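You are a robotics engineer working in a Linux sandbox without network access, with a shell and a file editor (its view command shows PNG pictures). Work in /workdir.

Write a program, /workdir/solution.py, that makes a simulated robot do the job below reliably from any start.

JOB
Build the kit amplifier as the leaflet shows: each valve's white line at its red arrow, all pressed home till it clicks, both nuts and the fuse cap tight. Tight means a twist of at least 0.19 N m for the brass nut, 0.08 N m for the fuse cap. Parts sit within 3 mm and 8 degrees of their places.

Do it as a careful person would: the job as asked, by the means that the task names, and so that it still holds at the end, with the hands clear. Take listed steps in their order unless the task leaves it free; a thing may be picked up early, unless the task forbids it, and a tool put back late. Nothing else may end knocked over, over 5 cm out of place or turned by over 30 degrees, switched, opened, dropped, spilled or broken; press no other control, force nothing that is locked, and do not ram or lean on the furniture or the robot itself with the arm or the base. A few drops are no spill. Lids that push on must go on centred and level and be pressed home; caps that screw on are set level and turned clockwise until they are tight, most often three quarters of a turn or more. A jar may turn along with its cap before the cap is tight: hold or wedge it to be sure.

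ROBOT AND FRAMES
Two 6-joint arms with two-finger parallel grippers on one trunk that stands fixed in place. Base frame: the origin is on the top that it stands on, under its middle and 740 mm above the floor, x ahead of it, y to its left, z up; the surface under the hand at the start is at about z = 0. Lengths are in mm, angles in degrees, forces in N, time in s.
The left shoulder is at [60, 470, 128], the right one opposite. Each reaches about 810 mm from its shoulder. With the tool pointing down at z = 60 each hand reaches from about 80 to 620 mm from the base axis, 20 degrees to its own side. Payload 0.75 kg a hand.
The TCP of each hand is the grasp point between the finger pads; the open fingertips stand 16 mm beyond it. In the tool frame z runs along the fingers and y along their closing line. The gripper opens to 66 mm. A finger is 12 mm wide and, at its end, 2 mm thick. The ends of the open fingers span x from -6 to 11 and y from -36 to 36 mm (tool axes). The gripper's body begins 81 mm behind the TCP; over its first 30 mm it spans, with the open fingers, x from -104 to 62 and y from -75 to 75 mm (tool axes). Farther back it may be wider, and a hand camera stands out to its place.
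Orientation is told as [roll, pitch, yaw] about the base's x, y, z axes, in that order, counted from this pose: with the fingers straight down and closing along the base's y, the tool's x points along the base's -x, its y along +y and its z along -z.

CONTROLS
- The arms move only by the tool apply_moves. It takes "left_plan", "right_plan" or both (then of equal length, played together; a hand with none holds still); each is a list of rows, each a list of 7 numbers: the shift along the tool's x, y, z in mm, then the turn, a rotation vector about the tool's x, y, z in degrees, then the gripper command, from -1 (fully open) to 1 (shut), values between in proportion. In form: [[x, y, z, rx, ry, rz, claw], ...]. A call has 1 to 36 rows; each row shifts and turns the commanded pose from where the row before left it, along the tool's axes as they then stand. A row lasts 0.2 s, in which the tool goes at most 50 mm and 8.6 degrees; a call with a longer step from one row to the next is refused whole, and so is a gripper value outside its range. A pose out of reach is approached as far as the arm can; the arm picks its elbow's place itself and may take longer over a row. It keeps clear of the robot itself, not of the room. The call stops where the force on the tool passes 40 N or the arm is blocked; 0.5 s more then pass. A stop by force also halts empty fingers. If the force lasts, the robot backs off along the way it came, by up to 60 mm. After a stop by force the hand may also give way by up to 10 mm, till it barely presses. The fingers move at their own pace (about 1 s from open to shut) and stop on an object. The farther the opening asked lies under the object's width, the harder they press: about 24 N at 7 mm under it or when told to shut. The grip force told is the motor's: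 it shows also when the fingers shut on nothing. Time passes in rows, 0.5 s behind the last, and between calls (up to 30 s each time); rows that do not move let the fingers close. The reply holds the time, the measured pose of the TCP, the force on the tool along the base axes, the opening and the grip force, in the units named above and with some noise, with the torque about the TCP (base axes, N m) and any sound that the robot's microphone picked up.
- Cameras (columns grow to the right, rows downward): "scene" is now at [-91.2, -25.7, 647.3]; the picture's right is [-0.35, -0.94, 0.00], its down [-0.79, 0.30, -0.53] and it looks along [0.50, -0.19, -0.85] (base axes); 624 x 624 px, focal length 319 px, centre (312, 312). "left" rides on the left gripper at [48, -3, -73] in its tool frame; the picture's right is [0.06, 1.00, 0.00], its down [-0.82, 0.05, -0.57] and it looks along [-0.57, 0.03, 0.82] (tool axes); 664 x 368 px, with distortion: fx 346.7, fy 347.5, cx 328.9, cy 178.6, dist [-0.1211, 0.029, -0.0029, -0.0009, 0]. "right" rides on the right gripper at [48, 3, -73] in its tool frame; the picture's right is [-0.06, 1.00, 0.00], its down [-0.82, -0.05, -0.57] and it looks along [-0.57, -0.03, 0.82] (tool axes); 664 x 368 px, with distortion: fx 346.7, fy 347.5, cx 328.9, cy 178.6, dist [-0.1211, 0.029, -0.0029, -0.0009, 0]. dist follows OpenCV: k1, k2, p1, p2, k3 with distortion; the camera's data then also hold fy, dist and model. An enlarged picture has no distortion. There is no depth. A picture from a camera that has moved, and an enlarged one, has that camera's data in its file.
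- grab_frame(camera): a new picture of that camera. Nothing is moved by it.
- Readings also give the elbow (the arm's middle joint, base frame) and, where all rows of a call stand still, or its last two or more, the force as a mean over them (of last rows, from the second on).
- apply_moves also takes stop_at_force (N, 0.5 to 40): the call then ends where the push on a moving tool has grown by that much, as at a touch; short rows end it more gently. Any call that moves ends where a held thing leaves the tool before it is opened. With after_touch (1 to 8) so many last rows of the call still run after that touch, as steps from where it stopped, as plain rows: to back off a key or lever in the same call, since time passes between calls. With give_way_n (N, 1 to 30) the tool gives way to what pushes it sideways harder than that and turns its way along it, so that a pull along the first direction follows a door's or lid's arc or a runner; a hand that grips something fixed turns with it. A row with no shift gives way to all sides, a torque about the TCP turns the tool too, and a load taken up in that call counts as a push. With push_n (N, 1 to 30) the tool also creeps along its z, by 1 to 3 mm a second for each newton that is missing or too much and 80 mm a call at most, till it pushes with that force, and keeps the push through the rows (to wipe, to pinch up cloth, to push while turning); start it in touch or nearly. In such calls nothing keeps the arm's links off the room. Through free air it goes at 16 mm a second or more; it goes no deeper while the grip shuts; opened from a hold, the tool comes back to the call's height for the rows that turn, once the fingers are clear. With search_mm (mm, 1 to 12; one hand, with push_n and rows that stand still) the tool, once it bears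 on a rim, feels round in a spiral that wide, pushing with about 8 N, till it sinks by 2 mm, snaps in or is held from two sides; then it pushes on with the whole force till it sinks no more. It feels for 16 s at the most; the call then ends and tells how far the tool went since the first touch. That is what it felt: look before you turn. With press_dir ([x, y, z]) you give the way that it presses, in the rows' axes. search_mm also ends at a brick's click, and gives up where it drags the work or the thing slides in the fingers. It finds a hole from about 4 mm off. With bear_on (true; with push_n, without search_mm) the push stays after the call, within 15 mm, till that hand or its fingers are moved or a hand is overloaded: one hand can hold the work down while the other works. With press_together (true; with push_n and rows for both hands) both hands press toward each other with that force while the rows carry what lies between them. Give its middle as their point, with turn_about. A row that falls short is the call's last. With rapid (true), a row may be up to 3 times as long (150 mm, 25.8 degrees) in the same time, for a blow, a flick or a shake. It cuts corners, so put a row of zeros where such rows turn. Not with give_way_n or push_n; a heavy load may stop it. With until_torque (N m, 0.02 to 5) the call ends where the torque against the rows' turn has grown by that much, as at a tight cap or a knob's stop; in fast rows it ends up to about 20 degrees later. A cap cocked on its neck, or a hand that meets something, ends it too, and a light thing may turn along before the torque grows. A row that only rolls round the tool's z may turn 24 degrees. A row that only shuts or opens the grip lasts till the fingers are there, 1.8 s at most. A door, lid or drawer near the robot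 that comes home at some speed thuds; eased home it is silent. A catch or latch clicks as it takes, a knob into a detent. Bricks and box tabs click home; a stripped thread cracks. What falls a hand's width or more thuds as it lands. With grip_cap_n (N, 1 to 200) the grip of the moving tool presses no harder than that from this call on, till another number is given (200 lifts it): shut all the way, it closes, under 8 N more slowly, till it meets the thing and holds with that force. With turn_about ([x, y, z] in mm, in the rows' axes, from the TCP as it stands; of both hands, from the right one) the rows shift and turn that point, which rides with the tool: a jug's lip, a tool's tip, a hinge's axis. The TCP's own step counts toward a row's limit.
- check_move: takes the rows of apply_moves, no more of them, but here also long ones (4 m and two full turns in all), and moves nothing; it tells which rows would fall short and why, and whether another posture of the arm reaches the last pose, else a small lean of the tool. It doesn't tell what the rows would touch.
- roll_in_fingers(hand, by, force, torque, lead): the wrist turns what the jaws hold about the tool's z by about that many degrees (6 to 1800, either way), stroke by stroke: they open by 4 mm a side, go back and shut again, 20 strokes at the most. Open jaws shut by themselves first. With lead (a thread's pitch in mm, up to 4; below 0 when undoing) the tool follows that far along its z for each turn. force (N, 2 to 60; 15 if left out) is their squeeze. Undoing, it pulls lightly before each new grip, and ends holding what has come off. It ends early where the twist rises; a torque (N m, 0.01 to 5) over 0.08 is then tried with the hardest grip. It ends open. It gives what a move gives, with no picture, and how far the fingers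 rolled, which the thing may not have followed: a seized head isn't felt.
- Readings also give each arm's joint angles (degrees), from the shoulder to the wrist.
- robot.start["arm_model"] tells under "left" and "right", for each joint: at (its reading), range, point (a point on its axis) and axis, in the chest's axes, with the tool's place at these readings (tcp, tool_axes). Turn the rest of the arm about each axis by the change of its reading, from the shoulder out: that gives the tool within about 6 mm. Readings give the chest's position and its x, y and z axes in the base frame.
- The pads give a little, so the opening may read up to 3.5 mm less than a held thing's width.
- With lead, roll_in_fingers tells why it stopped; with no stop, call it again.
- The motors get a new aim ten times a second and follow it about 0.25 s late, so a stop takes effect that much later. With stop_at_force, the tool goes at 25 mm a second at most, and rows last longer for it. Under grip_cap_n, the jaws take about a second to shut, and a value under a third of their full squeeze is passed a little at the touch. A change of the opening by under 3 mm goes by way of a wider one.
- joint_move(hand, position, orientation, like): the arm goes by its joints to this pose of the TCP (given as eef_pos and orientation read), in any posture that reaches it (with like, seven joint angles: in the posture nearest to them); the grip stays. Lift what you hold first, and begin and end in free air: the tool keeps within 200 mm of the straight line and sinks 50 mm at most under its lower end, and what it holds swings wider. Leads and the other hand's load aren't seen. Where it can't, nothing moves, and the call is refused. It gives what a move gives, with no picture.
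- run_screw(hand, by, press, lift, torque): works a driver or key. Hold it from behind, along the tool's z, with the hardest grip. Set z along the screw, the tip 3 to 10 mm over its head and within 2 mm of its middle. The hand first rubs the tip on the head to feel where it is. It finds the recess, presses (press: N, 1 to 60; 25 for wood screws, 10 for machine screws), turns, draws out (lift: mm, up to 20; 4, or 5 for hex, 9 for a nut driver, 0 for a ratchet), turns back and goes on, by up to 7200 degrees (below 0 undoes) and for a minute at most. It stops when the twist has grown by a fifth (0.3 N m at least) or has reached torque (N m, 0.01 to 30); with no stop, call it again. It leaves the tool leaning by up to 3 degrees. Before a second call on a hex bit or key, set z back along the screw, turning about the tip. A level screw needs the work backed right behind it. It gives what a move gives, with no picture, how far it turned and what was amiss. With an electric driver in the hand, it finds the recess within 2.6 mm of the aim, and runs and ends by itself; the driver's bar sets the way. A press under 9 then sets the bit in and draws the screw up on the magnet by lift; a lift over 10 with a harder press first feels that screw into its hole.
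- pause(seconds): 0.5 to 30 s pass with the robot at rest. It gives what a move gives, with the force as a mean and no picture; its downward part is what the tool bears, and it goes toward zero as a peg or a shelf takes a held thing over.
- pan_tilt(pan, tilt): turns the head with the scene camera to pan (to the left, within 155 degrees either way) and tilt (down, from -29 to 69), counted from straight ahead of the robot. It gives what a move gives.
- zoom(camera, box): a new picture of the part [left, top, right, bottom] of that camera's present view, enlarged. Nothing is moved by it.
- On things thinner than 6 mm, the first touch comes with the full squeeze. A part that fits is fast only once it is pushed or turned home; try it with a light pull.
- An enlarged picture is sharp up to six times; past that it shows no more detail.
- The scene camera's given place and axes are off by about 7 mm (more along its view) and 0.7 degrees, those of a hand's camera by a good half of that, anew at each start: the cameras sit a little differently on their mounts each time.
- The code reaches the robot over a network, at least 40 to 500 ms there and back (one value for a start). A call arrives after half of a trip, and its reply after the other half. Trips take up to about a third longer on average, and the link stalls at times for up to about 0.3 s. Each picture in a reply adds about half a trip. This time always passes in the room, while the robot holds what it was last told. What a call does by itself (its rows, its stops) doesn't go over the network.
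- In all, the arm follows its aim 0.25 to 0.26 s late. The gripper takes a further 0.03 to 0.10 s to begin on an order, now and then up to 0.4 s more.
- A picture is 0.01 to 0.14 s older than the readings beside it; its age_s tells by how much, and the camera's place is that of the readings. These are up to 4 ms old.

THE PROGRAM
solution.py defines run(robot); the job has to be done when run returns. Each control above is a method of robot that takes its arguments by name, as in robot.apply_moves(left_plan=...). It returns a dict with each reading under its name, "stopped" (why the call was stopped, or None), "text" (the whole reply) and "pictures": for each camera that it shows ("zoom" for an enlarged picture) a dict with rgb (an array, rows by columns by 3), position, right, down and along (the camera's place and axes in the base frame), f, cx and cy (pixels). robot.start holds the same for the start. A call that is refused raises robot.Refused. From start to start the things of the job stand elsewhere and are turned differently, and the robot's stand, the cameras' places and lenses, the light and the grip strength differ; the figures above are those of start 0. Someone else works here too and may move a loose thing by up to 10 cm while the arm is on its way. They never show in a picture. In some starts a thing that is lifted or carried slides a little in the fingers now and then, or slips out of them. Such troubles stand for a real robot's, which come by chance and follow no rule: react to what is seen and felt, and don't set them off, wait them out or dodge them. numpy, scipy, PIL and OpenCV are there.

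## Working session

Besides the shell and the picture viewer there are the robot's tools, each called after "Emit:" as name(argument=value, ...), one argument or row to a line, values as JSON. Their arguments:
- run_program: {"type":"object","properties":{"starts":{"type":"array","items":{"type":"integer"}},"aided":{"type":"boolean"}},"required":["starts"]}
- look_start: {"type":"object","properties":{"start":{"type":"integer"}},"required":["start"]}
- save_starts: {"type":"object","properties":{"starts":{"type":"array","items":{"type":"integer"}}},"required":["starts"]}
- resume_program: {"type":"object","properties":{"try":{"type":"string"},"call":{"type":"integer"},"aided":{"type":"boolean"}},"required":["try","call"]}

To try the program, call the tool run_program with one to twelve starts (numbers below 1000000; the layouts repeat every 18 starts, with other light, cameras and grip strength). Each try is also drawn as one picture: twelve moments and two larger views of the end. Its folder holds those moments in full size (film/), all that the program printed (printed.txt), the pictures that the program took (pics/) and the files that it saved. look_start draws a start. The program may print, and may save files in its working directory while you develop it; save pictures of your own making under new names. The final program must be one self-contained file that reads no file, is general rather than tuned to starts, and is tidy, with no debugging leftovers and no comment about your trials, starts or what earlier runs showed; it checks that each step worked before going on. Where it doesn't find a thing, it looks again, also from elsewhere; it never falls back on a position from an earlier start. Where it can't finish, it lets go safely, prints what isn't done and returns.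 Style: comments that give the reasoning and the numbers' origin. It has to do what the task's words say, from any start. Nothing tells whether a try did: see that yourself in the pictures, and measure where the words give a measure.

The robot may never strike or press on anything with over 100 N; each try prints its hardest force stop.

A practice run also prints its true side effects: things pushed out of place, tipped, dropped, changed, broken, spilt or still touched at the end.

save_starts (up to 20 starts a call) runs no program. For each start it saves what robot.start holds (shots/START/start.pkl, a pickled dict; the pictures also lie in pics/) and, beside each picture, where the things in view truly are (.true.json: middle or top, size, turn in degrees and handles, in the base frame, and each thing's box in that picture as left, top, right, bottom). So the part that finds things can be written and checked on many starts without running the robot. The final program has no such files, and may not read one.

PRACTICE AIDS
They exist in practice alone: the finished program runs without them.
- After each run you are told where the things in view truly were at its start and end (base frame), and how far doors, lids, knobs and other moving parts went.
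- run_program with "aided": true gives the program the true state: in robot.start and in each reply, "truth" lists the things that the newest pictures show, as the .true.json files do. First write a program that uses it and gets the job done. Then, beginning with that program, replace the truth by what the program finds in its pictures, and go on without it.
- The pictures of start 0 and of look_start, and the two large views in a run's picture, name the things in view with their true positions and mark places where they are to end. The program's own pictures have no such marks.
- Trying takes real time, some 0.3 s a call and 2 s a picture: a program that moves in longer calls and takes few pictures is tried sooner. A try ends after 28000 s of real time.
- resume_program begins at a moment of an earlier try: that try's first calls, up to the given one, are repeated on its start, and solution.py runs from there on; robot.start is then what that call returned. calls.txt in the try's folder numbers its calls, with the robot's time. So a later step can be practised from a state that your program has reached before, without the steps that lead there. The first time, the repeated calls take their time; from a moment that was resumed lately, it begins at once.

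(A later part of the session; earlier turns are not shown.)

```bash
cd /workdir && cat src/75_handling.py
```

```text
# ---------------------------------------------------------------------------------------------
# Taking, showing, plugging in and screwing down
# ---------------------------------------------------------------------------------------------

# The samples of an enlarged picture share the shape's own errors, so a spread has to be ten
# times tighter to keep its weight against them.
ENLARGED = 0.1
LATCHED = CAPACITOR, RECTIFIER, SMALL_VALVE, SHIELD, POWER_VALVE, JEWEL, KNOB
# How far a part goes down its thread, the thread's pitch, and the twist in N m to stop at: a
# third and more above what counts as tight.
THREADS = {NUT: (5.6, 1.0, 0.27), FUSE_CAP: (4.0, 2.0, 0.13)}


class Handler:
    """What one arm does with parts."""

    def __init__(self, bench, arm):
        self.bench, self.arm = bench, arm

    @property
    def held(self):
        return self.arm.pose @ self.arm.hold

    def tool_for(self, pose):
        return pose @ inverse(self.arm.hold)

    def close_look(self, part, pose, spread, reach, camera=None):
        """An enlarged picture of a part that should be within reach mm of a pose, and its fit."""
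        view = self.bench.look(camera or self.arm.name, put(pose, part.kind.points), reach + 4)
        return view, recognised(view, part.kind, pose, spread, self.bench.solids(part), reach)

    @staticmethod
    def follow_pointer(view, seen):
        """Turns a knob's pose to its pointer; returns whether that showed."""
        degrees = pointer_turn(view, seen.pose) if seen.kind is KNOB else None
        if degrees is not None:
            seen.pose = seen.pose @ turn(2, degrees)
        return degrees is not None

    # Taking

    def locate(self, part):
        """Looks at a loose part from close by; returns whether it lies much as was thought."""
        bench, kind = self.bench, part.kind
        spread = (6, 6, 0.5, 0.2, 0.2, 0.1) if part.upright else (4, 4, 4, 4, 4, 0.1)
        view, seen = self.close_look(part, part.pose, ENLARGED * np.array(spread), 12)
        if seen.score < (0.5 if kind in (FUSE_CAP, KNOB, NUT, JEWEL) and part.upright else 0.33):
            bench.loose.remove(part)
            zone = np.repeat(part.centre[:2], 2) + (-120, 120, -120, 120)
            if not bench.adopt([bench.look(self.arm.name)], {kind: 1}, zone):
                bench.lookalikes.append(part)
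            raise Trouble(f"the {kind.name} is not where it was seen")
        if not part.upright:
            seen.pose = rested(kind, seen.pose, view.eye, bench.supports())
        part.marked |= self.follow_pointer(view, seen)
        change = untwist(inverse(part.pose) @ seen.pose)
        part.pose = seen.pose
        return length(change[:3]) < 7 and length(change[3:]) < 10

    def pick(self, part, grasp, opening):
        """Takes a part up. Returns False, hands empty, if its grasp has to be chosen anew."""
        bench, arm, kind = self.bench, self.arm, part.kind
        bench.take_turn(arm)
        arm.set_opening(opening)
        bench.travel(arm, backed(part.pose @ grasp, standoff(kind, grasp)))
        if not self.locate(part):
            return False
        tool = part.pose @ grasp
        arm.line(backed(tool, standoff(kind, grasp) - 7), 8)
        arm.settle(backed(tool, standoff(kind, grasp) - 7), 1.3)
        arm.line(tool, 6)
        arm.settle(tool, 1.0)
        arm.jaws(0)
        # The pads centre the part between them; along and across them it stays where it was.
        miss = untwist(inverse(tool) @ arm.pose)
        arm.load, arm.hold = part, shift(-miss[0], 0, -miss[2]) @ inverse(grasp)
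        self.feel_hold()
        arm.line(lifted(arm.pose, 25), 6)
        self.feel_hold()
        if not part.upright:
            self.check_hold()
        return True

    def holds(self):
        """The pads give by up to 3.5 mm; a part that is caught askew reads wider."""
        arm = self.arm
        return -5 < arm.width - girth(arm.load.kind, inverse(arm.hold)) < 6 and arm.width > 2

    def feel_hold(self):
        if not self.holds():
            raise Trouble(f"the fingers do not hold the {self.arm.load.kind.name}")

    def hold_spread(self, loose):
        """The covariance of a held part's pose. Between flat pads it can slide along x and z and
        swing about y, but little else."""
        about = inverse(self.arm.hold) @ shift(z=8)
        _, slopes = derivative(lambda x: untwist(about @ twist(x) @ inverse(about)), np.zeros(6))
        spread = ENLARGED * (np.array([2, 0.8, 1.5, 0.7, 4, 0.3]) + np.repeat([loose, 0], 3))
        return slopes @ np.diag(spread ** 2) @ slopes.T

    def check_hold(self):
        """Sees how the part lies in the fingers: it may have slid. Things behind it can look
        alike, so the farther off a fit lies, the better it has to be. The fuse hardly shows."""
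        self.feel_hold()
        arm, part, spread = self.arm, self.arm.load, self.hold_spread(0)
        if part.kind is FUSE and part.upright:
            return
        view, seen = self.close_look(part, self.held, spread, 7)
        unmoved = sighting([view], part.kind, self.held, spread, self.bench.solids(part))
        if seen.score - 0.025 * length(seen.centre - unmoved.centre) < unmoved.score:
            seen = unmoved
        if seen.score > 0.35:
            part.marked |= self.follow_pointer(view, seen)
            arm.hold = inverse(arm.pose) @ seen.pose

    def find_line(self):
        """Turns a valve before the scene camera till two views agree on its white line.

        A gleam on the base looks like the line, but doesn't turn with the valve.
        """
        bench, arm, part = self.bench, self.arm, self.arm.load
        poses = shift(260, np.sign(arm.shoulder[1]) * 230, 190) @ SPINS
        facings = np.array([heading(put(inverse(pose), bench.overview.eye)) for pose in poses])
        costs = bench.strain(arm, self.tool_for(poses))
        costs += abs(joints(arm.shoulder, self.tool_for(poses))[:, 5] - arm.q[5]) / 100
        contrasts, guess, part.marked = np.zeros((0, 360)), 270 if part.marked else None, False
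        while np.isfinite(costs).any():
            if guess is None:
                unseen = np.isnan(contrasts).all(0)
                wanted = -(unseen & (abs(wrap(DEGREES - facings[:, None])) < 45)).sum(1) / 10
            else:
                wanted = (wrap(facings - guess) / 15) ** 2
            k = np.nanargmin(costs + wanted)
            costs[abs(wrap(facings - facings[k])) < 25] = np.inf
            bench.travel(arm, self.tool_for(poses[k]))
            self.feel_hold()
            view, seen = self.close_look(part, self.held, self.hold_spread(2), 8, "scene")
            if seen.score > 0.25:
                contrasts = np.vstack([contrasts, line_contrast(view, part.kind, seen.pose)])
                guess, confirmed = agreed_line(contrasts)
                if confirmed:
                    arm.hold, part.marked = arm.hold @ turn(2, guess + 90), True
                    return

    # Putting down

    def lower(self, pose, height, step, touching=True):
        self.arm.line(self.tool_for(lifted(pose, height)), step, touching)

    def hover(self, pose, height, within):
        """Brings the held part's foot to rest over a pose."""
        self.lower(pose, height, 5, touching=False)
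        self.arm.settle(self.tool_for(lifted(pose, height)), within, self.arm.hold[:3, 3])

    def let_go(self, opening):
        """Opens before anything else moves: the latches give way to a light pull."""
        arm = self.arm
        distance = standoff(arm.load.kind, inverse(arm.hold))
        arm.jaws(opening)
        arm.load = None
        arm.line(backed(arm.pose, distance), 9)

    def set_down(self, pose):
        bench, arm, part = self.bench, self.arm, self.arm.load
        bench.travel(arm, self.tool_for(lifted(pose, 15)))
        self.check_hold()
        opening = Planner(bench, part.kind).table(arm, pose, inverse(arm.hold)[None, None], 15, part)[1]
        self.hover(pose, 4, 1.5)
        # The arm is soft: aiming 3 mm too low rests the part with a few newtons.
        self.lower(pose, -3, 1.7)
        self.feel_hold()
        part.pose = shift(*(self.held - pose)[:2, 3]) @ pose
        part.laid_out |= not part.upright
        self.let_go(max(opening[0, 0], arm.width + 8))

    # Mounting

    def sight_chassis(self):
        """The chassis as this hand sees it from where it is. The fingers and the parts hide much
        of it, so a poorer fit will do as long as it agrees with what is known."""
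        bench, arm = self.bench, self.arm
        view = bench.look(arm.name)
        hiding = [arm.load.kind.solid(self.held)] if arm.load else []
        for wide in (False, True):
            fit = bench.fit_chassis(view, wide, learn=False, hiding=hiding)
            off = length(untwist(inverse(bench.chassis) @ fit.pose)[:3])
            if fit.sound and off < 12 or fit.support > 0.28 and fit.hits > 14 and off < 3:
                return fit.pose
        raise Trouble("the chassis is not where it was seen")

    def insert(self, seat, place):
        """Lowers the held part over each rim and presses it home; returns whether it got there.

        A straight descent is gentlest. Only a part that catches on a rim is felt into its hole.
        """
        def height():
            return (self.held - seat)[2, 3]

        def heard(sound):
            return sound in arm.sounds[first:]

        def feel_in():
            reply = arm.press(8, 2, search_mm=5)
            return "two sides" in (reply["stopped"] or "") and length((self.held - seat)[:2, 3]) < 4

        arm, kind, first = self.arm, place.kind, len(self.arm.sounds)
        for rim in place.rims:
            if arm.synced:
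                self.hover(seat, rim + 4, 0.5 if rim == place.rims[0] else 0.8)
                self.lower(seat, max(rim - 7, 0.5), 1.5)
            if height() > rim - 3 and not heard("snap") and not feel_in() and height() > rim - 3:
                return False
        if kind is SHIELD and heard("pop") and height() < 6:
            # It has rocked its valve loose, which has to click again before the shield does.
            return True
        if arm.synced and not heard("snap"):
            self.lower(seat, -2, 3)
        for _ in range(4):
            before = height()
            if heard("snap"):
                break
            arm.press(11 if kind in LATCHED else 6)
            if before - height() < 2:
                break
        if kind not in LATCHED:
            # A part that has slid in the fingers is home at another height: then its hole tells.
            return -2.5 < height() < 2.5 or feel_in() and height() < 8
        if not heard("snap"):
            feel_in()
        if not heard("snap"):
            arm.press(16)
        arm.load.clicked = heard("snap")
        return arm.load.clicked

    def mount(self, place):
        bench, arm, part, kind = self.bench, self.arm, self.arm.load, place.kind
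        grasps = (SPINS @ inverse(arm.hold))[None]
        costs, openings = Planner(bench, kind).at_place(arm, place, grasps, part)
        k = 0 if kind in KEYED else costs.argmin()
        clear = place.rims[0] + 10
        bench.travel(arm, self.tool_for(lifted(bench.chassis @ place.seat @ SPINS[k], clear)))
        # A key that doesn't find its slot is tried a little to either side.
        for aside in (0, 0, 6, -6):
            self.check_hold()
            seat = self.sight_chassis() @ place.seat @ SPINS[k] @ turn(2, aside)
            if self.insert(seat, place):
                break
            self.lower(seat, clear, 5)
            arm.sync()
            if not self.holds():
                # It may have stayed behind because it was on its thread after all.
                break
        else:
            raise Trouble(f"the {kind.name} does not go home")
        self.let_go(max(openings[0, k], girth(kind, inverse(arm.hold)) + 5))
        self.confirm(part, place)

    def confirm(self, part, place):
        """Counts a part that was let go as mounted if it is seen to stand at its place."""
        bench = self.bench
        part.pose = bench.chassis @ place.seat
        bench.fit_chassis(bench.look(self.arm.name), hiding=[part.solid])
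        spread = ENLARGED * np.array([1.5, 1.5, 1.5, 4, 4, 0.1])
        _, seen = self.close_look(part, bench.chassis @ place.seat, spread, 4)
        bench.loose.remove(part)
        if seen.score < 0.3 and not part.clicked:
            raise Trouble(f"the {part.kind.name} is not at its place")
        part.place, part.seat = place, place.seat
        bench.mounted.append(part)

    def press_home(self, part, grasp):
        """Presses on a mounted part with the fingertips: on a shield's rim, else on its middle.
        Returns how far above its seat it then is."""
        bench, arm, first = self.bench, self.arm, len(self.arm.sounds)
        bench.take_turn(arm)
        bench.travel(arm, lifted(bench.chassis @ part.seat @ grasp, 18))
        tool = self.sight_chassis() @ part.seat @ grasp
        arm.set_opening(24.5 if part.kind is SHIELD else 1)
        arm.line(lifted(tool, 14), 1.2)
        arm.settle(lifted(tool, 14), 0.6)
        arm.line(lifted(tool, -1), 2.5, touching=True)
        arm.press(10)
        height = (arm.pose - tool)[2, 3]
        arm.rise(24)
        part.clicked |= "snap" in arm.sounds[first:]
        return height

    def tighten(self, part, grasp, span, opening):
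        """Screws a part down, stroke by stroke, till two grips running meet the twist."""
        bench, arm = self.bench, self.arm
        travel, pitch, torque = THREADS[part.kind]
        bench.take_turn(arm)
        arm.set_opening(opening)
        bench.travel(arm, backed(bench.chassis @ part.seat @ grasp, standoff(part.kind, grasp)))
        start = self.sight_chassis() @ part.seat
        turned, firm = 0.0, 0
        while firm < 2:
            if turned > 360 * (travel / pitch + 3):
                raise Trouble(f"the {part.kind.name} does not get tight")
            pose = lifted(start, -min(pitch * turned / 360, travel))
            arm.line(pose @ grasp, 8)
            arm.settle(pose @ grasp, 0.6)
            arm.jaws(0)
            if abs(arm.width - girth(part.kind, grasp)) > 5:
                raise Trouble(f"the fingers miss the {part.kind.name}")
            # A stop takes effect 0.25 s late, so the last turn is slow, in one call a grip.
            left = 360 * (travel / pitch - 1) - turned
            degrees = np.arange(0, min(span, left) + 1, 20) if left > 60 else np.arange(0, min(span, 130) + 1, 4)
            path = np.array([arm.reach(lifted(pose, -1 - pitch * d / 360) @ turn(2, -d) @ grasp) for d in degrees])
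            stopped = arm.follow(path, touching=True, until_torque=torque)["stopped"]
            gone = degrees[abs(path - arm.q).sum(1).argmin()]
            turned += gone
            firm = 0 if not stopped else firm + 1 if gone < 25 else 1
            arm.jaws(opening)
            arm.sync()
            if firm < 2:
                arm.follow(np.array([arm.reach(pose @ turn(2, -d) @ grasp)
                                     for d in np.linspace(gone, 0, int(gone / 20) + 2)]))
        arm.line(backed(arm.pose, standoff(part.kind, grasp)), 9)
        part.seat = lifted(part.seat, -travel)
```

```bash
cd /workdir && cat src/80_job.py src/70_plan.py
```

```text
# ---------------------------------------------------------------------------------------------
# The job
# ---------------------------------------------------------------------------------------------

def steps():
    """The leaflet's steps in their order: a kind of part and its places."""
    listed = [(TRANSFORMER, STUDS, 50, [108]), (NUT, STUDS, 99.6, [108]),
              (CAPACITOR, CAPACITOR_SOCKETS, 50.5, [58.7]), (RECTIFIER, [RECTIFIER_SOCKET], 50.5, [60.7]),
              (SMALL_VALVE, SMALL_SOCKETS, 50.5, [57.7]), (SHIELD, SMALL_SOCKETS, 50, [108, 57.7]),
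              (POWER_VALVE, POWER_SOCKETS, 50.5, [60.7]), (FUSE, [FUSE_HOLDER], 54, [68]),
              (FUSE_CAP, [FUSE_HOLDER], 62, [86, 68]), (JEWEL, [LAMP], 51.5, [61]), (KNOB, SHAFTS, 53, [63.5])]
    return [Step(kind, [Place(kind, at, foot, rims) for at in places]) for kind, places, foot, rims in listed]


class Step:
    """The places still to be filled with a kind of part, and the mounted parts that are still to
    be screwed down or pressed home."""

    def __init__(self, kind, places):
        self.kind, self.places, self.slack = kind, places, []

    @property
    def done(self):
        return not self.places and not self.slack


class Job:
    def __init__(self, robot):
        self.bench, self.steps = Bench(robot), steps()

    def build(self):
        self.bench.calibrate()
        self.bench.survey()
        for step in self.steps:
            troubles = 0
            while not step.done:
                try:
                    self.advance(step)
                except Trouble as trouble:
                    print(f"{step.kind.name}: {trouble}")
                    troubles += 1
                    if troubles > 6:
                        raise
                    self.recover(step)

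    def advance(self, step):
        """Makes a mounted part fast, or else mounts the next."""
        bench, kind = self.bench, step.kind
        if step.slack:
            self.make_fast(step.slack[0], step)
            step.slack.pop(0)
        else:
            if not any(part.kind is kind for part in bench.loose):
                bench.search(kind)
            parts = [part for part in bench.loose if part.kind is kind]
            part, place, way = Planner(bench, kind).choose(parts, step.places)
            self.deliver(part, place, way)
            step.places.remove(place)
            # A shield can rock its valve loose unheard, since only a call's last sound is told.
            covered = [other for other in bench.mounted if other.kind is SMALL_VALVE
                       and kind is SHIELD and length((other.seat - part.seat)[:2, 3]) < 1]
            if kind in THREADS or kind in LATCHED and not part.clicked:
                step.slack += covered + [part]
            step.slack += covered
        for arm in bench.arms:
            if "pop" in arm.sounds and not step.slack:
                step.slack += [part for part in bench.parts() if part.kind in LATCHED and part.kind is not SHIELD
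                               and part in bench.mounted and length((part.pose - arm.pose)[:2, 3]) < 85]
            arm.sounds.clear()

    def make_fast(self, part, step):
        """Screws a mounted part down or presses it home, with the hand that does so best."""
        bench = self.bench
        bench.parts()
        planner = Planner(bench, part.kind)
        plan = planner.stroke if part.kind in THREADS else planner.prod
        (cost, *how), arm = min(((plan(arm, part), arm) for arm in bench.arms), key=lambda way: way[0][0])
        if cost > 100:
            raise Trouble(f"no hand can get at the {part.kind.name}")
        if part.kind in THREADS:
            return Handler(bench, arm).tighten(part, *how)
        height = Handler(bench, arm).press_home(part, *how)
        if not part.clicked and (height > 3 or part.kind in KEYED):
            # It stands on a rim, or its key is turned: it has to be put in anew.
            bench.mounted.remove(part)
            bench.loose.append(part)
            step.places.append(part.place)
            part.pose, part.marked = lifted(part.pose, height), False

    def deliver(self, part, place, way):
        """Takes a part to its place, by way of the table where it needs another hand or grasp."""
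        bench, kind = self.bench, part.kind
        for _ in range(6):
            if np.isinf(way[0]):
                raise Trouble("no hand can get at it")
            _, arm, grasp, opening, _ = way
            handler = Handler(bench, arm)
            if handler.pick(part, grasp, opening):
                if kind in BASES and angle(arm.hold[:3, 2], -EZ) < 50:
                    handler.find_line()
                way = Planner(bench, kind).best(part, place, [arm], part.marked or kind not in KEYED)
                if np.isinf(way[0]):
                    raise Trouble("there is nowhere to take it")
                if way[4] is None:
                    return handler.mount(place)
                handler.set_down(way[4])
            way = Planner(bench, kind).best(part, place, bench.arms)
        raise Trouble("no grasp suits its place")

    def recover(self, step):
        """Empties the hands and maps the table anew."""
        for arm in self.bench.arms:
            self.empty(arm, step)
        self.bench.survey()

    def empty(self, arm, step):
        """Puts down what a hand still holds, and draws the open hand back."""
        bench, handler, part = self.bench, Handler(self.bench, arm), arm.load
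        if part and handler.holds():
            arm.rise(20)
            place = (step.places or [part.place])[0]
            way = Planner(bench, part.kind).best(part, place, [arm], direct=False)
            if np.isfinite(way[0]):
                return handler.set_down(way[4])
        if part:
            bench.loose.remove(part)
            arm.load = None
        if arm.claw == 1:
            arm.jaws(arm.width + 14)
            arm.line(backed(arm.pose, 35), 9)


def run(robot):
    job = Job(robot)
    try:
        job.build()
    except Trouble as trouble:
        print(f"Stopping: {trouble}")
    for arm in job.bench.arms:
        job.bench.park(arm)
    for step in job.steps:
        if not step.done:
            print(f"Not done: {step.kind.name}")


# ---------------------------------------------------------------------------------------------
# Choosing hands, grasps and ways. Costs are rough measures of risk: 1 is worth avoiding.
# ---------------------------------------------------------------------------------------------

# Where the pads meet a part: the height on its axis, and how far beyond the TCP that lies. The
# second grip is nearer the fingertips, for where they would come too near the table.
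GRIPS = {TRANSFORMER: [(28, 6), (26, 11)], NUT: [(9, 11), (10, 12.5)],
         CAPACITOR: [(41, 5), (38, 11)], RECTIFIER: [(63, 5), (63, 11)],
         SMALL_VALVE: [(38, 6), (36, 11)], SHIELD: [(38, 6), (36, 11)],
         POWER_VALVE: [(57, 5), (57, 11)], FUSE: [(28, 12), (27, 14.5)],
         FUSE_CAP: [(22, 10), (24, 12)], JEWEL: [(7.5, 12), (8, 13.5)], KNOB: [(11, 10), (12, 12)]}
KEYED = (*BASES, KNOB)
# Setting a part down on the way and taking it up again; laying it out in the open before that.
DETOUR, LAYING_OUT = 3.0, 17.0


def girth(kind, grasp):
    """The part's width between the pads, whose ends lie about 10 mm beyond the TCP."""
    height = grasp[..., 2, 3] + 10 * grasp[..., 2, 2]
    return 2 * np.interp(height[..., None] + (-5, 0, 5), *kind.profile.T[::-1]).max(-1)


def standoff(kind, grasp):
    """How far back along the tool the fingertips are well clear of a part (35 mm at least)."""
    depths = (grasp[..., :3, 2] @ kind.points.T).min(-1) - (grasp[..., :3, 2] * grasp[..., :3, 3]).sum(-1)
    return np.maximum(26.5 - depths, 35)


def backed(tools, distances):
    tools = np.array(tools)
    tools[..., :3, 3] -= np.asarray(distances)[..., None] * tools[..., :3, 2]
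    return tools


def cheapest(costs):
    return np.unravel_index(costs.argmin(), costs.shape)


class Place:
    """Where a part belongs: its pose on the chassis, and the heights above that pose at which
    its foot meets a rim on the way down."""

    def __init__(self, kind, at, foot, rims):
        self.kind, self.seat, self.rims = kind, shift(*at, foot), [rim - foot for rim in rims]


class Planner:
    """Weighs the ways to bring parts of one kind to their places.

    A table holds a cost for each grasp: a row for each grip and tilt, a column for each azimuth
    about the part's axis. A grasp is the tool's pose in the part's frame.
    """

    def __init__(self, bench, kind):
        self.bench, self.kind, self.tables, self.free_spots = bench, kind, {}, None
        rows = [(*grip, tilt, 0.4 * k) for k, grip in enumerate(GRIPS[kind])
                for tilt in (0, 12, -12, 25, -25, 45, -45, 60, -60)]
        self.usual = len(rows)
        # A fallen part may leave room only for the very fingertips, and only at one of its ends.
        rows += [(share * kind.height, 13.5, tilt, 1 + 4 * abs(share - 0.55))
                 for share in (0.25, 0.42, 0.6, 0.85) for tilt in (45, -45, 60, -60, 75, -75, 90, -90)]
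        self.all_grasps = SPINS @ np.array([shift(z=height) @ turn(1, tilt) @ TOOL_DOWN @ shift(z=-depth)
                                            for height, depth, tilt, _ in rows])[:, None]
        self.grasps, self.awkward = self.all_grasps[:self.usual], np.array(rows)[:, 3:]

    def table(self, arm, pose, grasps, rise, but=None, fine=False):
        """The cost of each grasp of a part at a pose, and the opening to come and go with.

        The part must be able to rise by so much. Fine work wants a steady, upright hand.
        """
        key = arm.name, pose.tobytes(), grasps.tobytes()
        if key not in self.tables:
            tools, strain = pose @ grasps, self.bench.strain
            leaning = np.degrees(np.arccos(np.clip(-tools[..., 2, 2], -1, 1)))
            costs = (strain(arm, tools) * (1 if fine else 0.5) + (leaning / (15 if fine else 40)) ** 2
                     + 0.3 * strain(arm, lifted(tools, rise))
                     + 0.1 * strain(arm, backed(tools, standoff(self.kind, grasps))))
            costs[leaning > 75] = np.inf
            openings, girths = np.zeros(costs.shape), girth(self.kind, grasps).round()
            for width in np.unique(girths[np.isfinite(costs)]):
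                these = np.isfinite(costs) & (girths == width)
                extra, openings[these] = self.room(tools[these], width, but, not fine)
                costs[these] += extra
            self.tables[key] = costs, openings
        return self.tables[key]

    def room(self, tools, width, but, on_table):
        """What the things round a hand cost, and how wide its fingers can open."""
        solids = self.bench.obstacles(but)
        gaps = clearances(solids, tools, BODY_POINTS)
        costs, openings = np.full(len(tools), np.inf), np.zeros(len(tools))
        for margin, needed, cost in ((9, 4, 0), (5, 3, 1), (3, 1.5, 3), (2, -1, 10)):
            left = np.flatnonzero(np.isinf(costs) & (gaps > 3))
            if len(left):
                opening = min(width + 2 * margin, OPENING)
                # Below the fingertips 1 mm is enough: hence the lift.
                fits = left[clearances(solids, lifted(tools[left], needed - 1),
                                       finger_points(opening)) > needed]
                costs[fits], openings[fits] = cost, opening
        if on_table:
            tips = np.array([(x, side * (width / 2 + out), 13, 1)
                             for x in (-5, 5) for side in (-1, 1) for out in (6, 13)])
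            tips = (tips @ tools.transpose(0, 2, 1))[..., :3]
            costs += 8 * (self.bench.cluttered(tips) * (tips[..., 2] < 18)).mean(1)
        return costs + (np.maximum(15 - gaps, 0) / 8) ** 2, openings

    def at_place(self, arm, place, grasps, but):
        """The table for mounting a part."""
        pose = self.bench.chassis @ place.seat
        costs, openings = self.table(arm, pose, grasps, place.rims[0] + 10, but, fine=True)
        # The hand's camera looks along the tool's -x, and should have the chassis before it.
        inward = unit(self.bench.chassis[:2, 3] - pose[:2, 3])
        return costs + 0.3 * (1 + (pose @ grasps)[..., :2, 0] @ inward), openings

    def stroke(self, arm, part):
        """For screwing a part down: (cost, first grasp, degrees free to turn clockwise, opening)."""
        costs, openings = self.table(arm, part.pose, self.grasps, 10, part, fine=True)
        free = (costs < costs.min(1)[:, None] + 3.5) & (self.bench.strain(arm, part.pose @ self.grasps) < 8)
        steps = np.cumprod([np.roll(free, k, 1) for k in range(29)], 0).sum(0) - 1
        costs = costs.min(1)[:, None] + self.awkward[:self.usual] + 25 / np.maximum(steps, 0.1)
        row, column = cheapest(costs)
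        passed = (column - np.arange(max(steps[row, column], 0) + 1)) % len(AZIMUTHS)
        return costs[row, column], self.grasps[row, column], 10 * steps[row, column], openings[row, passed].min()

    def prod(self, arm, part):
        """For pressing on a part's top with the fingertips: (cost, tool pose in its frame)."""
        grasps = SPINS @ np.array([shift(z=self.kind.height) @ turn(1, tilt) @ TOOL_DOWN @ shift(z=-16)
                                   for tilt in (0, 12, -12, 25, -25)])[:, None]
        tools = part.pose @ grasps
        costs = (self.table(arm, part.pose, grasps, 18, part, fine=True)[0]
                 + length(tools - arm.pose)[..., :3].sum(-1) / 300 + 0.2 * (1 - tools[..., :3, 0] @ arm.pose[:3, 0]))
        return costs.min(), grasps[cheapest(costs)]

    def spots(self, radius):
        """Bare places of a radius on the table, and what each costs."""
        bench = self.bench
        spots = table_spots(bench.mosaic, (0, 560, -560, 480), 30)
        gaps = np.min([solid.gap(spots + 5 * EZ) for solid in bench.obstacles()], 0) - radius
        keep = (gaps > 14) & bench.in_sight(bench.mosaic, spots + 25 * EZ)
        spots, gaps = spots[keep], gaps[keep]
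        around = spots[:, None] + np.vstack([arc(0, 0, 3, r, 12)[:, :3]
                                             for r in (5, radius, radius + 12)])
        return spots, 20 * bench.cluttered(around).mean(1) + (np.maximum(40 - gaps, 0) / 20) ** 2

    def likely_spots(self, radius, target, *uses):
        """The few spots most worth weighing in full, judged by reach alone; a use is an arm and
        its grasps."""
        if self.free_spots is None or self.free_spots[0] != radius:
            self.free_spots = radius, *self.spots(radius)
        _, spots, own = self.free_spots
        places = np.array([shift(*spot) for spot in spots]).reshape(-1, 1, 1, 4, 4)
        costs, chosen = own + length(spots - target) / 500, []
        for arm, grasps in uses:
            tools = places @ grasps[:, ::3]
            costs = costs + (0.6 * self.bench.strain(arm, lifted(tools, 20))
                             + 3 * (1 + tools[..., 2, 2])).min((1, 2))
        for k in np.argsort(costs)[:np.isfinite(costs).sum()]:
            if len(chosen) < 3 and all(length(spots[k] - spots[j]) > 50 for j in chosen):
                chosen.append(k)
        return [(shift(*spots[k]), own[k]) for k in chosen]

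    def laid_out(self, arm):
        """Yields (cost, pose) for laying the held part flat where a better grasp is free."""
        kind, grasp = self.kind, inverse(arm.hold)
        flat = turn(1, 90) @ shift(*-kind.middle) @ min(SPINS, key=lambda spin: (spin @ grasp)[0, 3])
        flat = SPINS[::3] @ lifted(flat, kind.radius)
        for spot, cost in self.likely_spots(kind.height / 2 + 8, arm.pose[:3, 3], (arm, self.grasps[:5])):
            for pose in spot @ flat:
                down = self.table(arm, pose, grasp[None, None], 15, arm.load)[0].min()
                # Only a grasp that leans well toward the part's top can stand it up.
                yield cost + down + self.table(arm, pose, self.grasps[14:], 25, arm.load)[0].min(), pose

    def ways(self, part, place, arm, direct):
        """Yields (cost, grasp, opening to take it with, pose to set it down in or None) for an arm.

        If the arm already holds the part, its grasp is given. A part that is round, or whose
        line is yet unknown, can be mounted at any azimuth; else only at the one it was taken at.
        """
        def mounting(costs):
            if self.kind not in KEYED:
                return np.broadcast_to(costs.min(1)[:, None], costs.shape)
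            if part.marked:
                return costs
            luck = np.minimum(costs, costs.min() + DETOUR + 1).mean(1)
            return np.broadcast_to(luck[:, None], costs.shape)

        if arm.load is part:
            grasps = (SPINS @ inverse(arm.hold))[None]
            taking, openings = np.where(AZIMUTHS == 0, 0, np.inf)[None], np.zeros((1, 36))
        else:
            grasps = self.grasps if part.upright else self.all_grasps
            taking, openings = self.table(arm, part.pose, grasps, 25, part)
            taking = taking + self.awkward[:len(grasps)]
        if np.isinf(taking).all():
            return
        usable = taking.min(1) < taking.min() + 12
        grasps, taking, openings = grasps[usable], taking[usable], openings[usable]
        if direct:
            costs = taking + mounting(self.at_place(arm, place, grasps, arm.load)[0])
            best = cheapest(costs)
            yield costs[best], grasps[best], openings[best], None
            if costs[best] < taking.min() + DETOUR + 1:
                return
        target = put(self.bench.chassis, place.seat[:3, 3])
        for taker in self.bench.arms:
            later = self.at_place(taker, place, self.grasps, arm.load)[0] + self.awkward[:self.usual]
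            if np.isinf(later).all():
                continue
            # By the time it is taken up again its line is known.
            if not (self.kind in KEYED and part.marked):
                later = np.broadcast_to(later.min(1)[:, None], later.shape)
            for spot, cost in self.likely_spots(self.kind.radius, target, (arm, grasps), (taker, self.grasps[:5])):
                down = self.table(arm, spot, grasps, 15, arm.load)[0]
                up = self.table(taker, spot, self.grasps, 25, arm.load)[0]
                for k, spin in enumerate(SPINS):
                    first = taking + np.roll(down, -k, 1)
                    second = min((np.roll(up, -k, 1) + later).min(), 40)
                    best = cheapest(first)
                    yield DETOUR + cost + first[best] + second, grasps[best], openings[best], spot @ spin

    def best(self, part, place, arms, direct=True):
        """The cheapest way: (cost, arm, grasp, opening, pose to set the part down in or None)."""
        ways = [(way[0], arm, *way[1:]) for arm in arms for way in self.ways(part, place, arm, direct)]
        least = min([way[0] for way in ways], default=np.inf)
        for arm in arms if least > LAYING_OUT and not part.upright else ():
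            if arm.load is part:
                ways += [(LAYING_OUT + cost, arm, None, None, pose) for cost, pose in self.laid_out(arm)]
            elif not part.laid_out:
                costs, openings = self.table(arm, part.pose, self.all_grasps, 25, part)
                best = cheapest(costs + self.awkward)
                ways.append((LAYING_OUT + costs[best], arm, self.all_grasps[best], openings[best], None))
        return min(ways, key=lambda way: way[0], default=(np.inf,))

    def choose(self, parts, places):
        """The part and place to do next, with an eye to the pair that is left, and the way."""
        ways = {(part, place): self.best(part, place, self.bench.arms) for part in parts for place in places}

        def in_all(pair):
            rest = [way[0] for other, way in ways.items() if not set(other) & set(pair)]
            return ways[pair][0] + 0.9 * min(min(rest, default=0), 30)

        pair = min(ways, key=in_all)
        return *pair, ways[pair]
```

```bash
cd /workdir && cat src/60_bench.py src/50_room.py
```

```text
# ---------------------------------------------------------------------------------------------
# The bench: what is known to be where, and how to find out
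# ---------------------------------------------------------------------------------------------

# The table within reach of the arms: x from, x to, y from, y to.
TABLE = (-60, 640, -680, 500)
AZIMUTHS = np.arange(0, 360, 10)
SPINS = np.array([turn(2, azimuth) for azimuth in AZIMUTHS])


def pointing_down(at, yaw=0.0, pitch=0.0):
    return shift(*at) @ turn(2, yaw) @ turn(1, pitch) @ TOOL_DOWN


def robot_solids():
    """The flange of the head's pole, and each arm's plate, base and the box behind it."""
    solids = [Solid(np.eye(4), 35, 52)]
    for y in (-470, 470):
        solids += [Solid(shift(60, y), 12, 99), Solid(shift(60, y), 100, 72),
                   Solid(shift(-70, y), 65, half=(65, 60))]
    return solids


class Bench:
    """The robot and its map of the table."""

    def __init__(self, robot):
        self.robot, self.calibration = robot, Calibration()
        self.arms = [Arm(robot, name, self.calibration) for name in ("left", "right")]
        self.loose, self.mounted, self.lookalikes = [], [], []
        self.racks, self.leaflets = [], []
        # A wall may stand on the right, out of the pictures: it is taken to be as near as the
        # arm's base and the parts allow.
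        self.wall = -590.0
        self.overview = self.mosaic = self.clutter = None

    @property
    def chassis(self):
        return self.calibration.chassis()

    def supports(self):
        return ([shape.solid(pose) for shape, pose in self.racks]
                + [LEAFLET.solid(pose) for pose in self.leaflets]
                + [Solid(self.chassis, PLATE + 1, half=(162, 97))] + robot_solids())

    def parts(self, but=None):
        for part in self.mounted:
            part.pose = self.chassis @ part.seat
        return [part for part in self.loose + self.mounted + self.lookalikes if part is not but]

    def solids(self, but=None):
        """All that hides things."""
        return self.supports() + [part.solid for part in self.parts(but)]

    def obstacles(self, but=None):
        """All that a hand must keep off. The robot itself gives its pole a wide berth."""
        fittings = ([(at, PLATE + height, radius) for at, radius, height, _, _ in SOCKETS]
                    + [(at, 108, 3) for at in STUDS] + [(at, 63.5, 3) for at in SHAFTS]
                    + [(LAMP, 61, 4.6), (FUSE_HOLDER, 68, 7)])
        return (self.solids(but) + [Solid(self.chassis @ shift(*at), *size) for at, *size in fittings]
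                + [Solid(np.eye(4), 700, 26), Solid(np.eye(4), 40, 60),
                   Solid(shift(300, self.wall - 50), 900, half=(700, 50))])

    # Looking

    def look(self, camera, points=None, margin=12):
        """A picture with the hands masked; enlarged about some points, if those are given."""
        if points is None:
            view = self.view(self.robot.grab_frame(camera=camera)["pictures"][camera], camera)
        else:
            whole = self.overview
            if camera != "scene":
                whole = View(self.robot.start["pictures"][camera], camera)
                whole.joints = self.calibration.arms[camera].q
            whole.pose = self.calibration.camera(whole)
            pixels, scale = whole.project(points), whole.scale(points.mean(0))
            half = np.maximum(np.ptp(pixels, axis=0) / 2 + margin * scale, 32 * scale)
            half = whole.size * np.clip((half / whole.size).max(), 1 / 12, 1 / 2)
            middle = np.clip((pixels.min(0) + pixels.max(0)) / 2, half, whole.size - half)
            view = self.view(self.zoom(camera, *middle - half, *middle + half), camera)
        return view

    def zoom(self, camera, *box):
        return self.robot.zoom(camera=camera, box=[*map(float, box)])["pictures"]["zoom"]

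    def view(self, picture, camera):
        view = View(picture, camera)
        for arm in self.arms:
            if camera == arm.name:
                view.joints = arm.joints_at(view.stated @ inverse(arm.mount))
            if camera in ("scene", arm.name):
                for piece in hand_pieces(arm.width)[:None if camera == "scene" else 4]:
                    view.cover(put(arm.pose, corners(piece)))
        view.pose = self.calibration.camera(view)
        return view

    def fit_chassis(self, view, wide=False, learn=True, hiding=()):
        """Fits the chassis to a view; if that holds, the calibration learns from it."""
        def outline(view, pose):
            rows = chassis_outline(put(inverse(pose), view.eye))
            return unhidden(np.column_stack([put(pose, rows[:, :3]), rows]), view.eye, hiding)[:, 3:]

        hiding = [*hiding, *(part.solid for part in self.parts() if part in self.mounted)]
        slopes, noise, expected = self.calibration.apparent(view)
        if not learn:
            expected = expected + np.diag([1.5, 1.5, 0.5, 0.1, 0.1, 0.3]) ** 2
        start = self.chassis
        if wide:
            # Before calibration a hand's camera points wrong by up to 10 degrees, about any axis.
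            edges = EdgeMap(view, 2, 1.0)
            poses = [start @ turn(2, yaw) for yaw in (-6, -3, 0, 3, 6)]
            (_, offset), start = max(((edges.best(moved(pose, outline(view, pose)), 70), pose)
                                      for pose in poses), key=lambda entry: entry[0][0])
            swing = np.r_[0, 0, 0, np.degrees(offset[::-1] / view.focal * (-1, 1)), 0]
            start = view.pose @ twist(swing) @ inverse(view.pose) @ start
        fit = Fit([view], outline, self.chassis, expected, (8, 6, 4, 3, 2, 2)[0 if wide else 1:], start)
        fit.sound = fit.support > 0.45 and fit.hits > 25
        if learn and fit.sound:
            self.calibration.learn(view, fit, slopes, noise)
        return fit

    def find_chassis(self):
        self.overview = self.look("scene")
        for rough in [self.chassis] * bool(self.racks) + chassis_candidates(self.overview):
            self.calibration.free_chassis(rough)
            plate = put(rough, rectangle(-150, 150, -95, 95, PLATE, 30)[:, :3])
            if self.fit_chassis(self.look("scene", plate, 25), wide=True).sound:
                return
        raise Trouble("the chassis is not to be seen")

    def calibrate(self):
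        """Each hand looks at the chassis from five sides, high above all that stands about."""
        for arm in self.arms:
            higher = lifted(arm.pose, max(230 - arm.pose[2, 3], 0))
            stops = [q for q in map(arm.solve, (higher, self.home(arm))) if q is not None]
            arm.sync()
            arm.follow(arm.sweep(*stops))
        self.robot.pan_tilt(pan=0, tilt=60)
        self.find_chassis()
        for arm in self.arms:
            middle, good = self.chassis[:3, 3], 0
            for aside, pitch, height, back in ((0, 0, 220, 90), (60, 0, 190, 70), (0, -25, 190, 110),
                                               (-60, 0, 190, 70), (0, 15, 200, 70)):
                yaw = heading(middle - arm.shoulder) + aside
                way = (middle - put(turn(2, yaw), back * EX) - arm.shoulder) * (1, 1, 0)
                at = arm.shoulder * (1, 1, 0) + unit(way) * min(length(way), 470) + height * EZ
                q = arm.solve(pointing_down(at, yaw, pitch))
                if q is not None:
                    arm.sync()
                    arm.follow(arm.sweep(q))
                    good += self.fit_chassis(self.look(arm.name), wide=good < 3).sound
            arm.follow(arm.sweep(arm.reach(self.home(arm))))
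            if good < 3:
                raise Trouble(f"the {arm.name} hand's camera does not make out the chassis")

    def survey(self):
        """Maps the table from eight enlarged pictures of the scene camera, joined into one."""
        for arm in self.arms:
            self.park(arm)
        self.find_chassis()
        side = int(0.48 * self.overview.focal[0])
        tiles = [[self.zoom("scene", x, y, x + side, y + side) for x in 312 + side * np.arange(-2, 2)]
                 for y in (322 - side, 322)]
        joined = np.vstack([np.hstack([tile["rgb"] for tile in row]) for row in tiles])
        self.mosaic = self.view({**tiles[0][0], "rgb": joined}, "scene")
        self.overview.pose = self.mosaic.pose
        if not self.racks:
            self.map_furniture()
        self.map_parts()

    def map_furniture(self):
        for _ in range(2):
            pose = find_furniture([self.overview, self.mosaic], LEAFLET, range(-24, 25, 2),
                                  (380, 710, -500, 930), self.supports()[:-7])
            self.leaflets += [pose] * (pose is not None)
        for rack in RACKS:
            pose = find_furniture([self.mosaic], rack, range(-6, 7, 2), TABLE, self.supports()[:-7])
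            self.racks += [(rack, pose)] * (pose is not None)

    def map_parts(self):
        """Forgets the parts that are no longer where they were, and finds all that are missing."""
        view = self.mosaic
        for part in list(self.loose):
            hiding = in_the_way(self.solids(part), view, part.kind, part.pose)
            shown = unhidden(put(part.pose, part.kind.points), view.eye, hiding)
            in_sight = view.shows(view.project(shown)).sum() > 0.5 * len(part.kind.points)
            if in_sight and recognised(view, part.kind, part.pose, STANDING, hiding, 2).score < 0.35:
                self.loose.remove(part)
        self.adopt([view], self.missing(), TABLE)
        plate = Solid(self.chassis, PLATE, half=(150, 95))
        self.adopt([view], self.missing(), np.c_[plate.low, plate.high][:2].ravel(), PLATE)
        # Edges that no known thing explains may be those of something low, like another kit's parts.
        plain = view.without(self.solids())
        plain.covered = cv2.dilate(plain.covered, np.ones((9, 9)))
        edges = np.clip((view.slopes - 3) / 6, 0, 1) * (plain.covered == 0)
        self.clutter = cv2.GaussianBlur(edges.astype(np.float32), (0, 0), 3 * view.scale(300 * EX))

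    def missing(self):
        have = [part.kind for part in self.loose + self.mounted]
        return {kind: kind.count - have.count(kind) for kind in KINDS if have.count(kind) < kind.count}

    def adopt(self, views, wanted, zone, level=0.0):
        found = find_parts(views, wanted, zone, self.supports(), self.racks, self.parts(), level)
        self.loose += found
        self.wall = min([self.wall] + [part.centre[1] - 95 for part in found])
        return found

    def cluttered(self, points):
        """How much unexplained detail the scene camera saw at some points, from 0 to 1."""
        return self.mosaic.sample(self.mosaic.project(points), self.clutter)[..., 0]

    def in_sight(self, view, points):
        """Which points a view shows."""
        shown = view.shows(view.project(points))
        for solid in self.solids():
            shown &= ~solid.hides(points, view.eye)
        return shown

    def search(self, kind):
        """Looks for a part with the hands' cameras: first where the scene camera can't see."""
        x, y = np.meshgrid(np.arange(*TABLE[:2], 20), np.arange(*TABLE[2:], 20))
        spots = np.stack([x.ravel(), y.ravel(), 0.0 * x.ravel() + 10], 1)
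        far = np.min([length(spots - arm.shoulder) for arm in self.arms], 0)
        free = np.min([solid.gap(spots) for solid in self.supports()], 0) > 12
        order = np.argsort(far + 1000 * self.in_sight(self.mosaic, spots))
        spots = spots[order][(free & (far < 660))[order]]
        while len(spots):
            near = length(spots - spots[0]) < 70
            middle = spots[near].mean(0)
            view = self.look_from_above(middle)
            if view is not None:
                zone = np.repeat(middle[:2], 2) + (-130, 130, -130, 130)
                if self.adopt([view], {kind: 1}, zone):
                    return
                near = (length(spots - middle) < 110) & self.in_sight(view, spots)
            near[0] = True
            spots = spots[~near]
        raise Trouble(f"no {kind.name} is to be found")

    def look_from_above(self, point):
        """A hand's picture of a point from 230 mm away; None if no hand has a clear view."""
        arm = min(self.arms, key=lambda arm: length(arm.shoulder - point))
        # The camera looks between the fingers at this point of the tool frame.
        aim = put(arm.mount, 230 * unit(np.array([0, -0.2, 1])))
        tilts = np.array([turn(1, tilt) for tilt in (0, 20, -20, 40)])
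        tools = (shift(*point) @ SPINS[::3, None, None] @ tilts[:, None] @ SPINS[::3] @ TOOL_DOWN
                 @ shift(*-aim)).reshape(-1, 4, 4)
        eyes = (tools @ arm.mount)[:, :3, 3]
        costs = self.strain(arm, tools) + 8 * (1 - unit(eyes - point)[:, 2])
        hand = np.vstack([BODY_POINTS, finger_points(OPENING)])
        for k in np.argsort(costs)[:min(np.isfinite(costs).sum(), 100)]:
            if (len(unhidden(point[None], eyes[k], self.supports()))
                    and clearances(self.obstacles(), tools[k:k + 1], hand) > 15):
                self.take_turn(arm)
                arm.set_opening(OPENING)
                self.travel(arm, tools[k])
                return self.look(arm.name)
        return None

    # Moving about

    def strain(self, arm, tools):
        """What a posture costs: nothing with all joints well within their ranges, infinity beyond.

        The elbow has the widest margin, since the joints jitter when the arm is nearly straight.
        """
        q = joints(arm.shoulder, tools) - self.calibration.offsets(arm.name, np.zeros(6))
        low, high = q - JOINT_LOW, JOINT_HIGH - q
        cramped = np.maximum(1 - np.minimum(low / (20, 20, 45, 30, 20, 20), high / 15), 0)
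        cost = cramped ** 2 @ (4, 4, 7, 4, 4, 2) + (q[..., 3] / 60) ** 2
        possible = (np.minimum(low, high) > 3).all(-1) & (arm.elbow_y(q) > self.wall + 35)
        return np.where(possible, cost, np.inf)

    @staticmethod
    def home(arm):
        """Where a hand waits: out of the other's way and of the scene camera's view of the table."""
        return pointing_down((300, arm.shoulder[1], 280))

    def park(self, arm):
        if length(arm.pose[:3, 3] - self.home(arm)[:3, 3]) > 60:
            self.travel(arm, self.home(arm))

    def take_turn(self, arm):
        for other in self.arms:
            if other is not arm:
                self.park(other)

    def travel(self, arm, goal):
        """Takes a hand, and what it holds, through free air to a pose."""
        width = arm.width if arm.load else max(arm.width, (1 - arm.claw) * OPENING / 2)
        points = [BODY_POINTS, finger_points(width)]
        if arm.load:
            points.append(put(arm.hold, arm.load.kind.points))
        arm.sync()
        stops = route(arm, goal, self.obstacles(arm.load), np.vstack(points), self.wall)
        arm.follow(arm.sweep(*stops))


# ---------------------------------------------------------------------------------------------
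# Keeping clear of things
# ---------------------------------------------------------------------------------------------

AMPLE = 20.0


def clearances(solids, poses, points):
    """For each pose, how near its points come to the table or a solid (AMPLE at the most)."""
    poses = np.asarray(poses)
    placed = points @ poses[:, :3, :3].transpose(0, 2, 1) + poses[:, None, :3, 3]
    least = np.minimum(placed[..., 2].min(1), AMPLE)
    owner, placed = np.repeat(np.arange(len(poses)), len(points)), placed.reshape(-1, 3)
    low, high = placed.min(0) - AMPLE, placed.max(0) + AMPLE
    for solid in solids:
        if (solid.low < high).all() and (solid.high > low).all():
            near = np.flatnonzero(placed[:, 2] < solid.high[2] + AMPLE)
            for axis in range(2):
                along = placed[near, axis]
                near = near[(along > solid.low[axis] - AMPLE) & (along < solid.high[axis] + AMPLE)]
            np.minimum.at(least, owner[near], solid.gap(placed[near]))
    return least


def route(arm, goal, solids, points, wall):
    """Joint angles to pass on the way to a tool pose: up, across and down, as low as is clear.

    It keeps 12 mm from the solids, though near its ends it need be no clearer than they are.
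    Long ways pass over the tallest loose part (108 mm), in case one has been moved unseen.
    """
    def overhead(pose, level):
        """Raises the lowest point to a level. The hand leans about that point: toward the
        shoulder when it is too far off, away from it when the arm would fold too tightly."""
        lowest = min(put(pose, points), key=lambda point: point[2])
        stops, rise = [], level - lowest[2]
        axis = unit(np.cross(EZ, arm.shoulder - lowest))
        for step in np.diff(np.r_[0:rise:25, max(rise, 0)]):
            pose, lowest = lifted(pose, step), lowest + step * EZ
            for _ in range(20):
                q = arm.solve(pose)
                if q is not None and q[2] > 30 and arm.elbow_y(q) > wall + 36:
                    stops.append(q)
                    break
                sense = -1.5 if joints(arm.shoulder, pose)[2] > 80 else 1
                pose = shift(*lowest) @ twist(np.r_[0, 0, 0, sense * axis]) @ shift(*-lowest) @ pose
        return stops

    def shortfall(stops):
        path = [arm.q]
        for a, b in zip([arm.q] + stops, stops):
            count = int(abs(b - a) @ (0.6, 0.6, 0.5, 0.3, 0.3, 0.12)) + 1
            path += [a + (b - a) * (k + 1) / count for k in range(count)]
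        poses = np.array([arm.pose_at(q) for q in path])
        gaps = np.minimum(clearances(solids, poses, points), arm.elbow_y(np.array(path)) - wall - 23)
        away = length(poses[:, None, :3, 3] - poses[[0, -1], :3, 3])
        return (np.minimum((gaps[[0, -1]] - 1 + 0.05 * away).min(1), 12) - gaps).max()

    start, end, options = arm.pose, arm.reach(goal), []
    near = length(goal[:3, 3] - start[:3, 3]) < 70
    for tucked in (False, True):
        for level in (0, 90, 125, 170, 215, 280)[0 if near else 2:]:
            ups, downs = overhead(start, level), overhead(goal, level)[::-1] + [end]
            middle = []
            if tucked:
                # The arm folds before it swings round, which keeps it off the far things.
                folded = np.array([0, -15, 95, 0, 95, 0])
                middle = [folded + q * (1, 0, 0, 0, 0, 1) for q in ([arm.q, *ups][-1], downs[0])]
            options.append((shortfall(ups + middle + downs), ups + middle + downs))
            if options[-1][0] <= 0:
                return options[-1][1]
    missing, stops = min(options, key=lambda option: option[0])
    if missing > 8:
        raise Trouble("no clear way")
    return stops
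```

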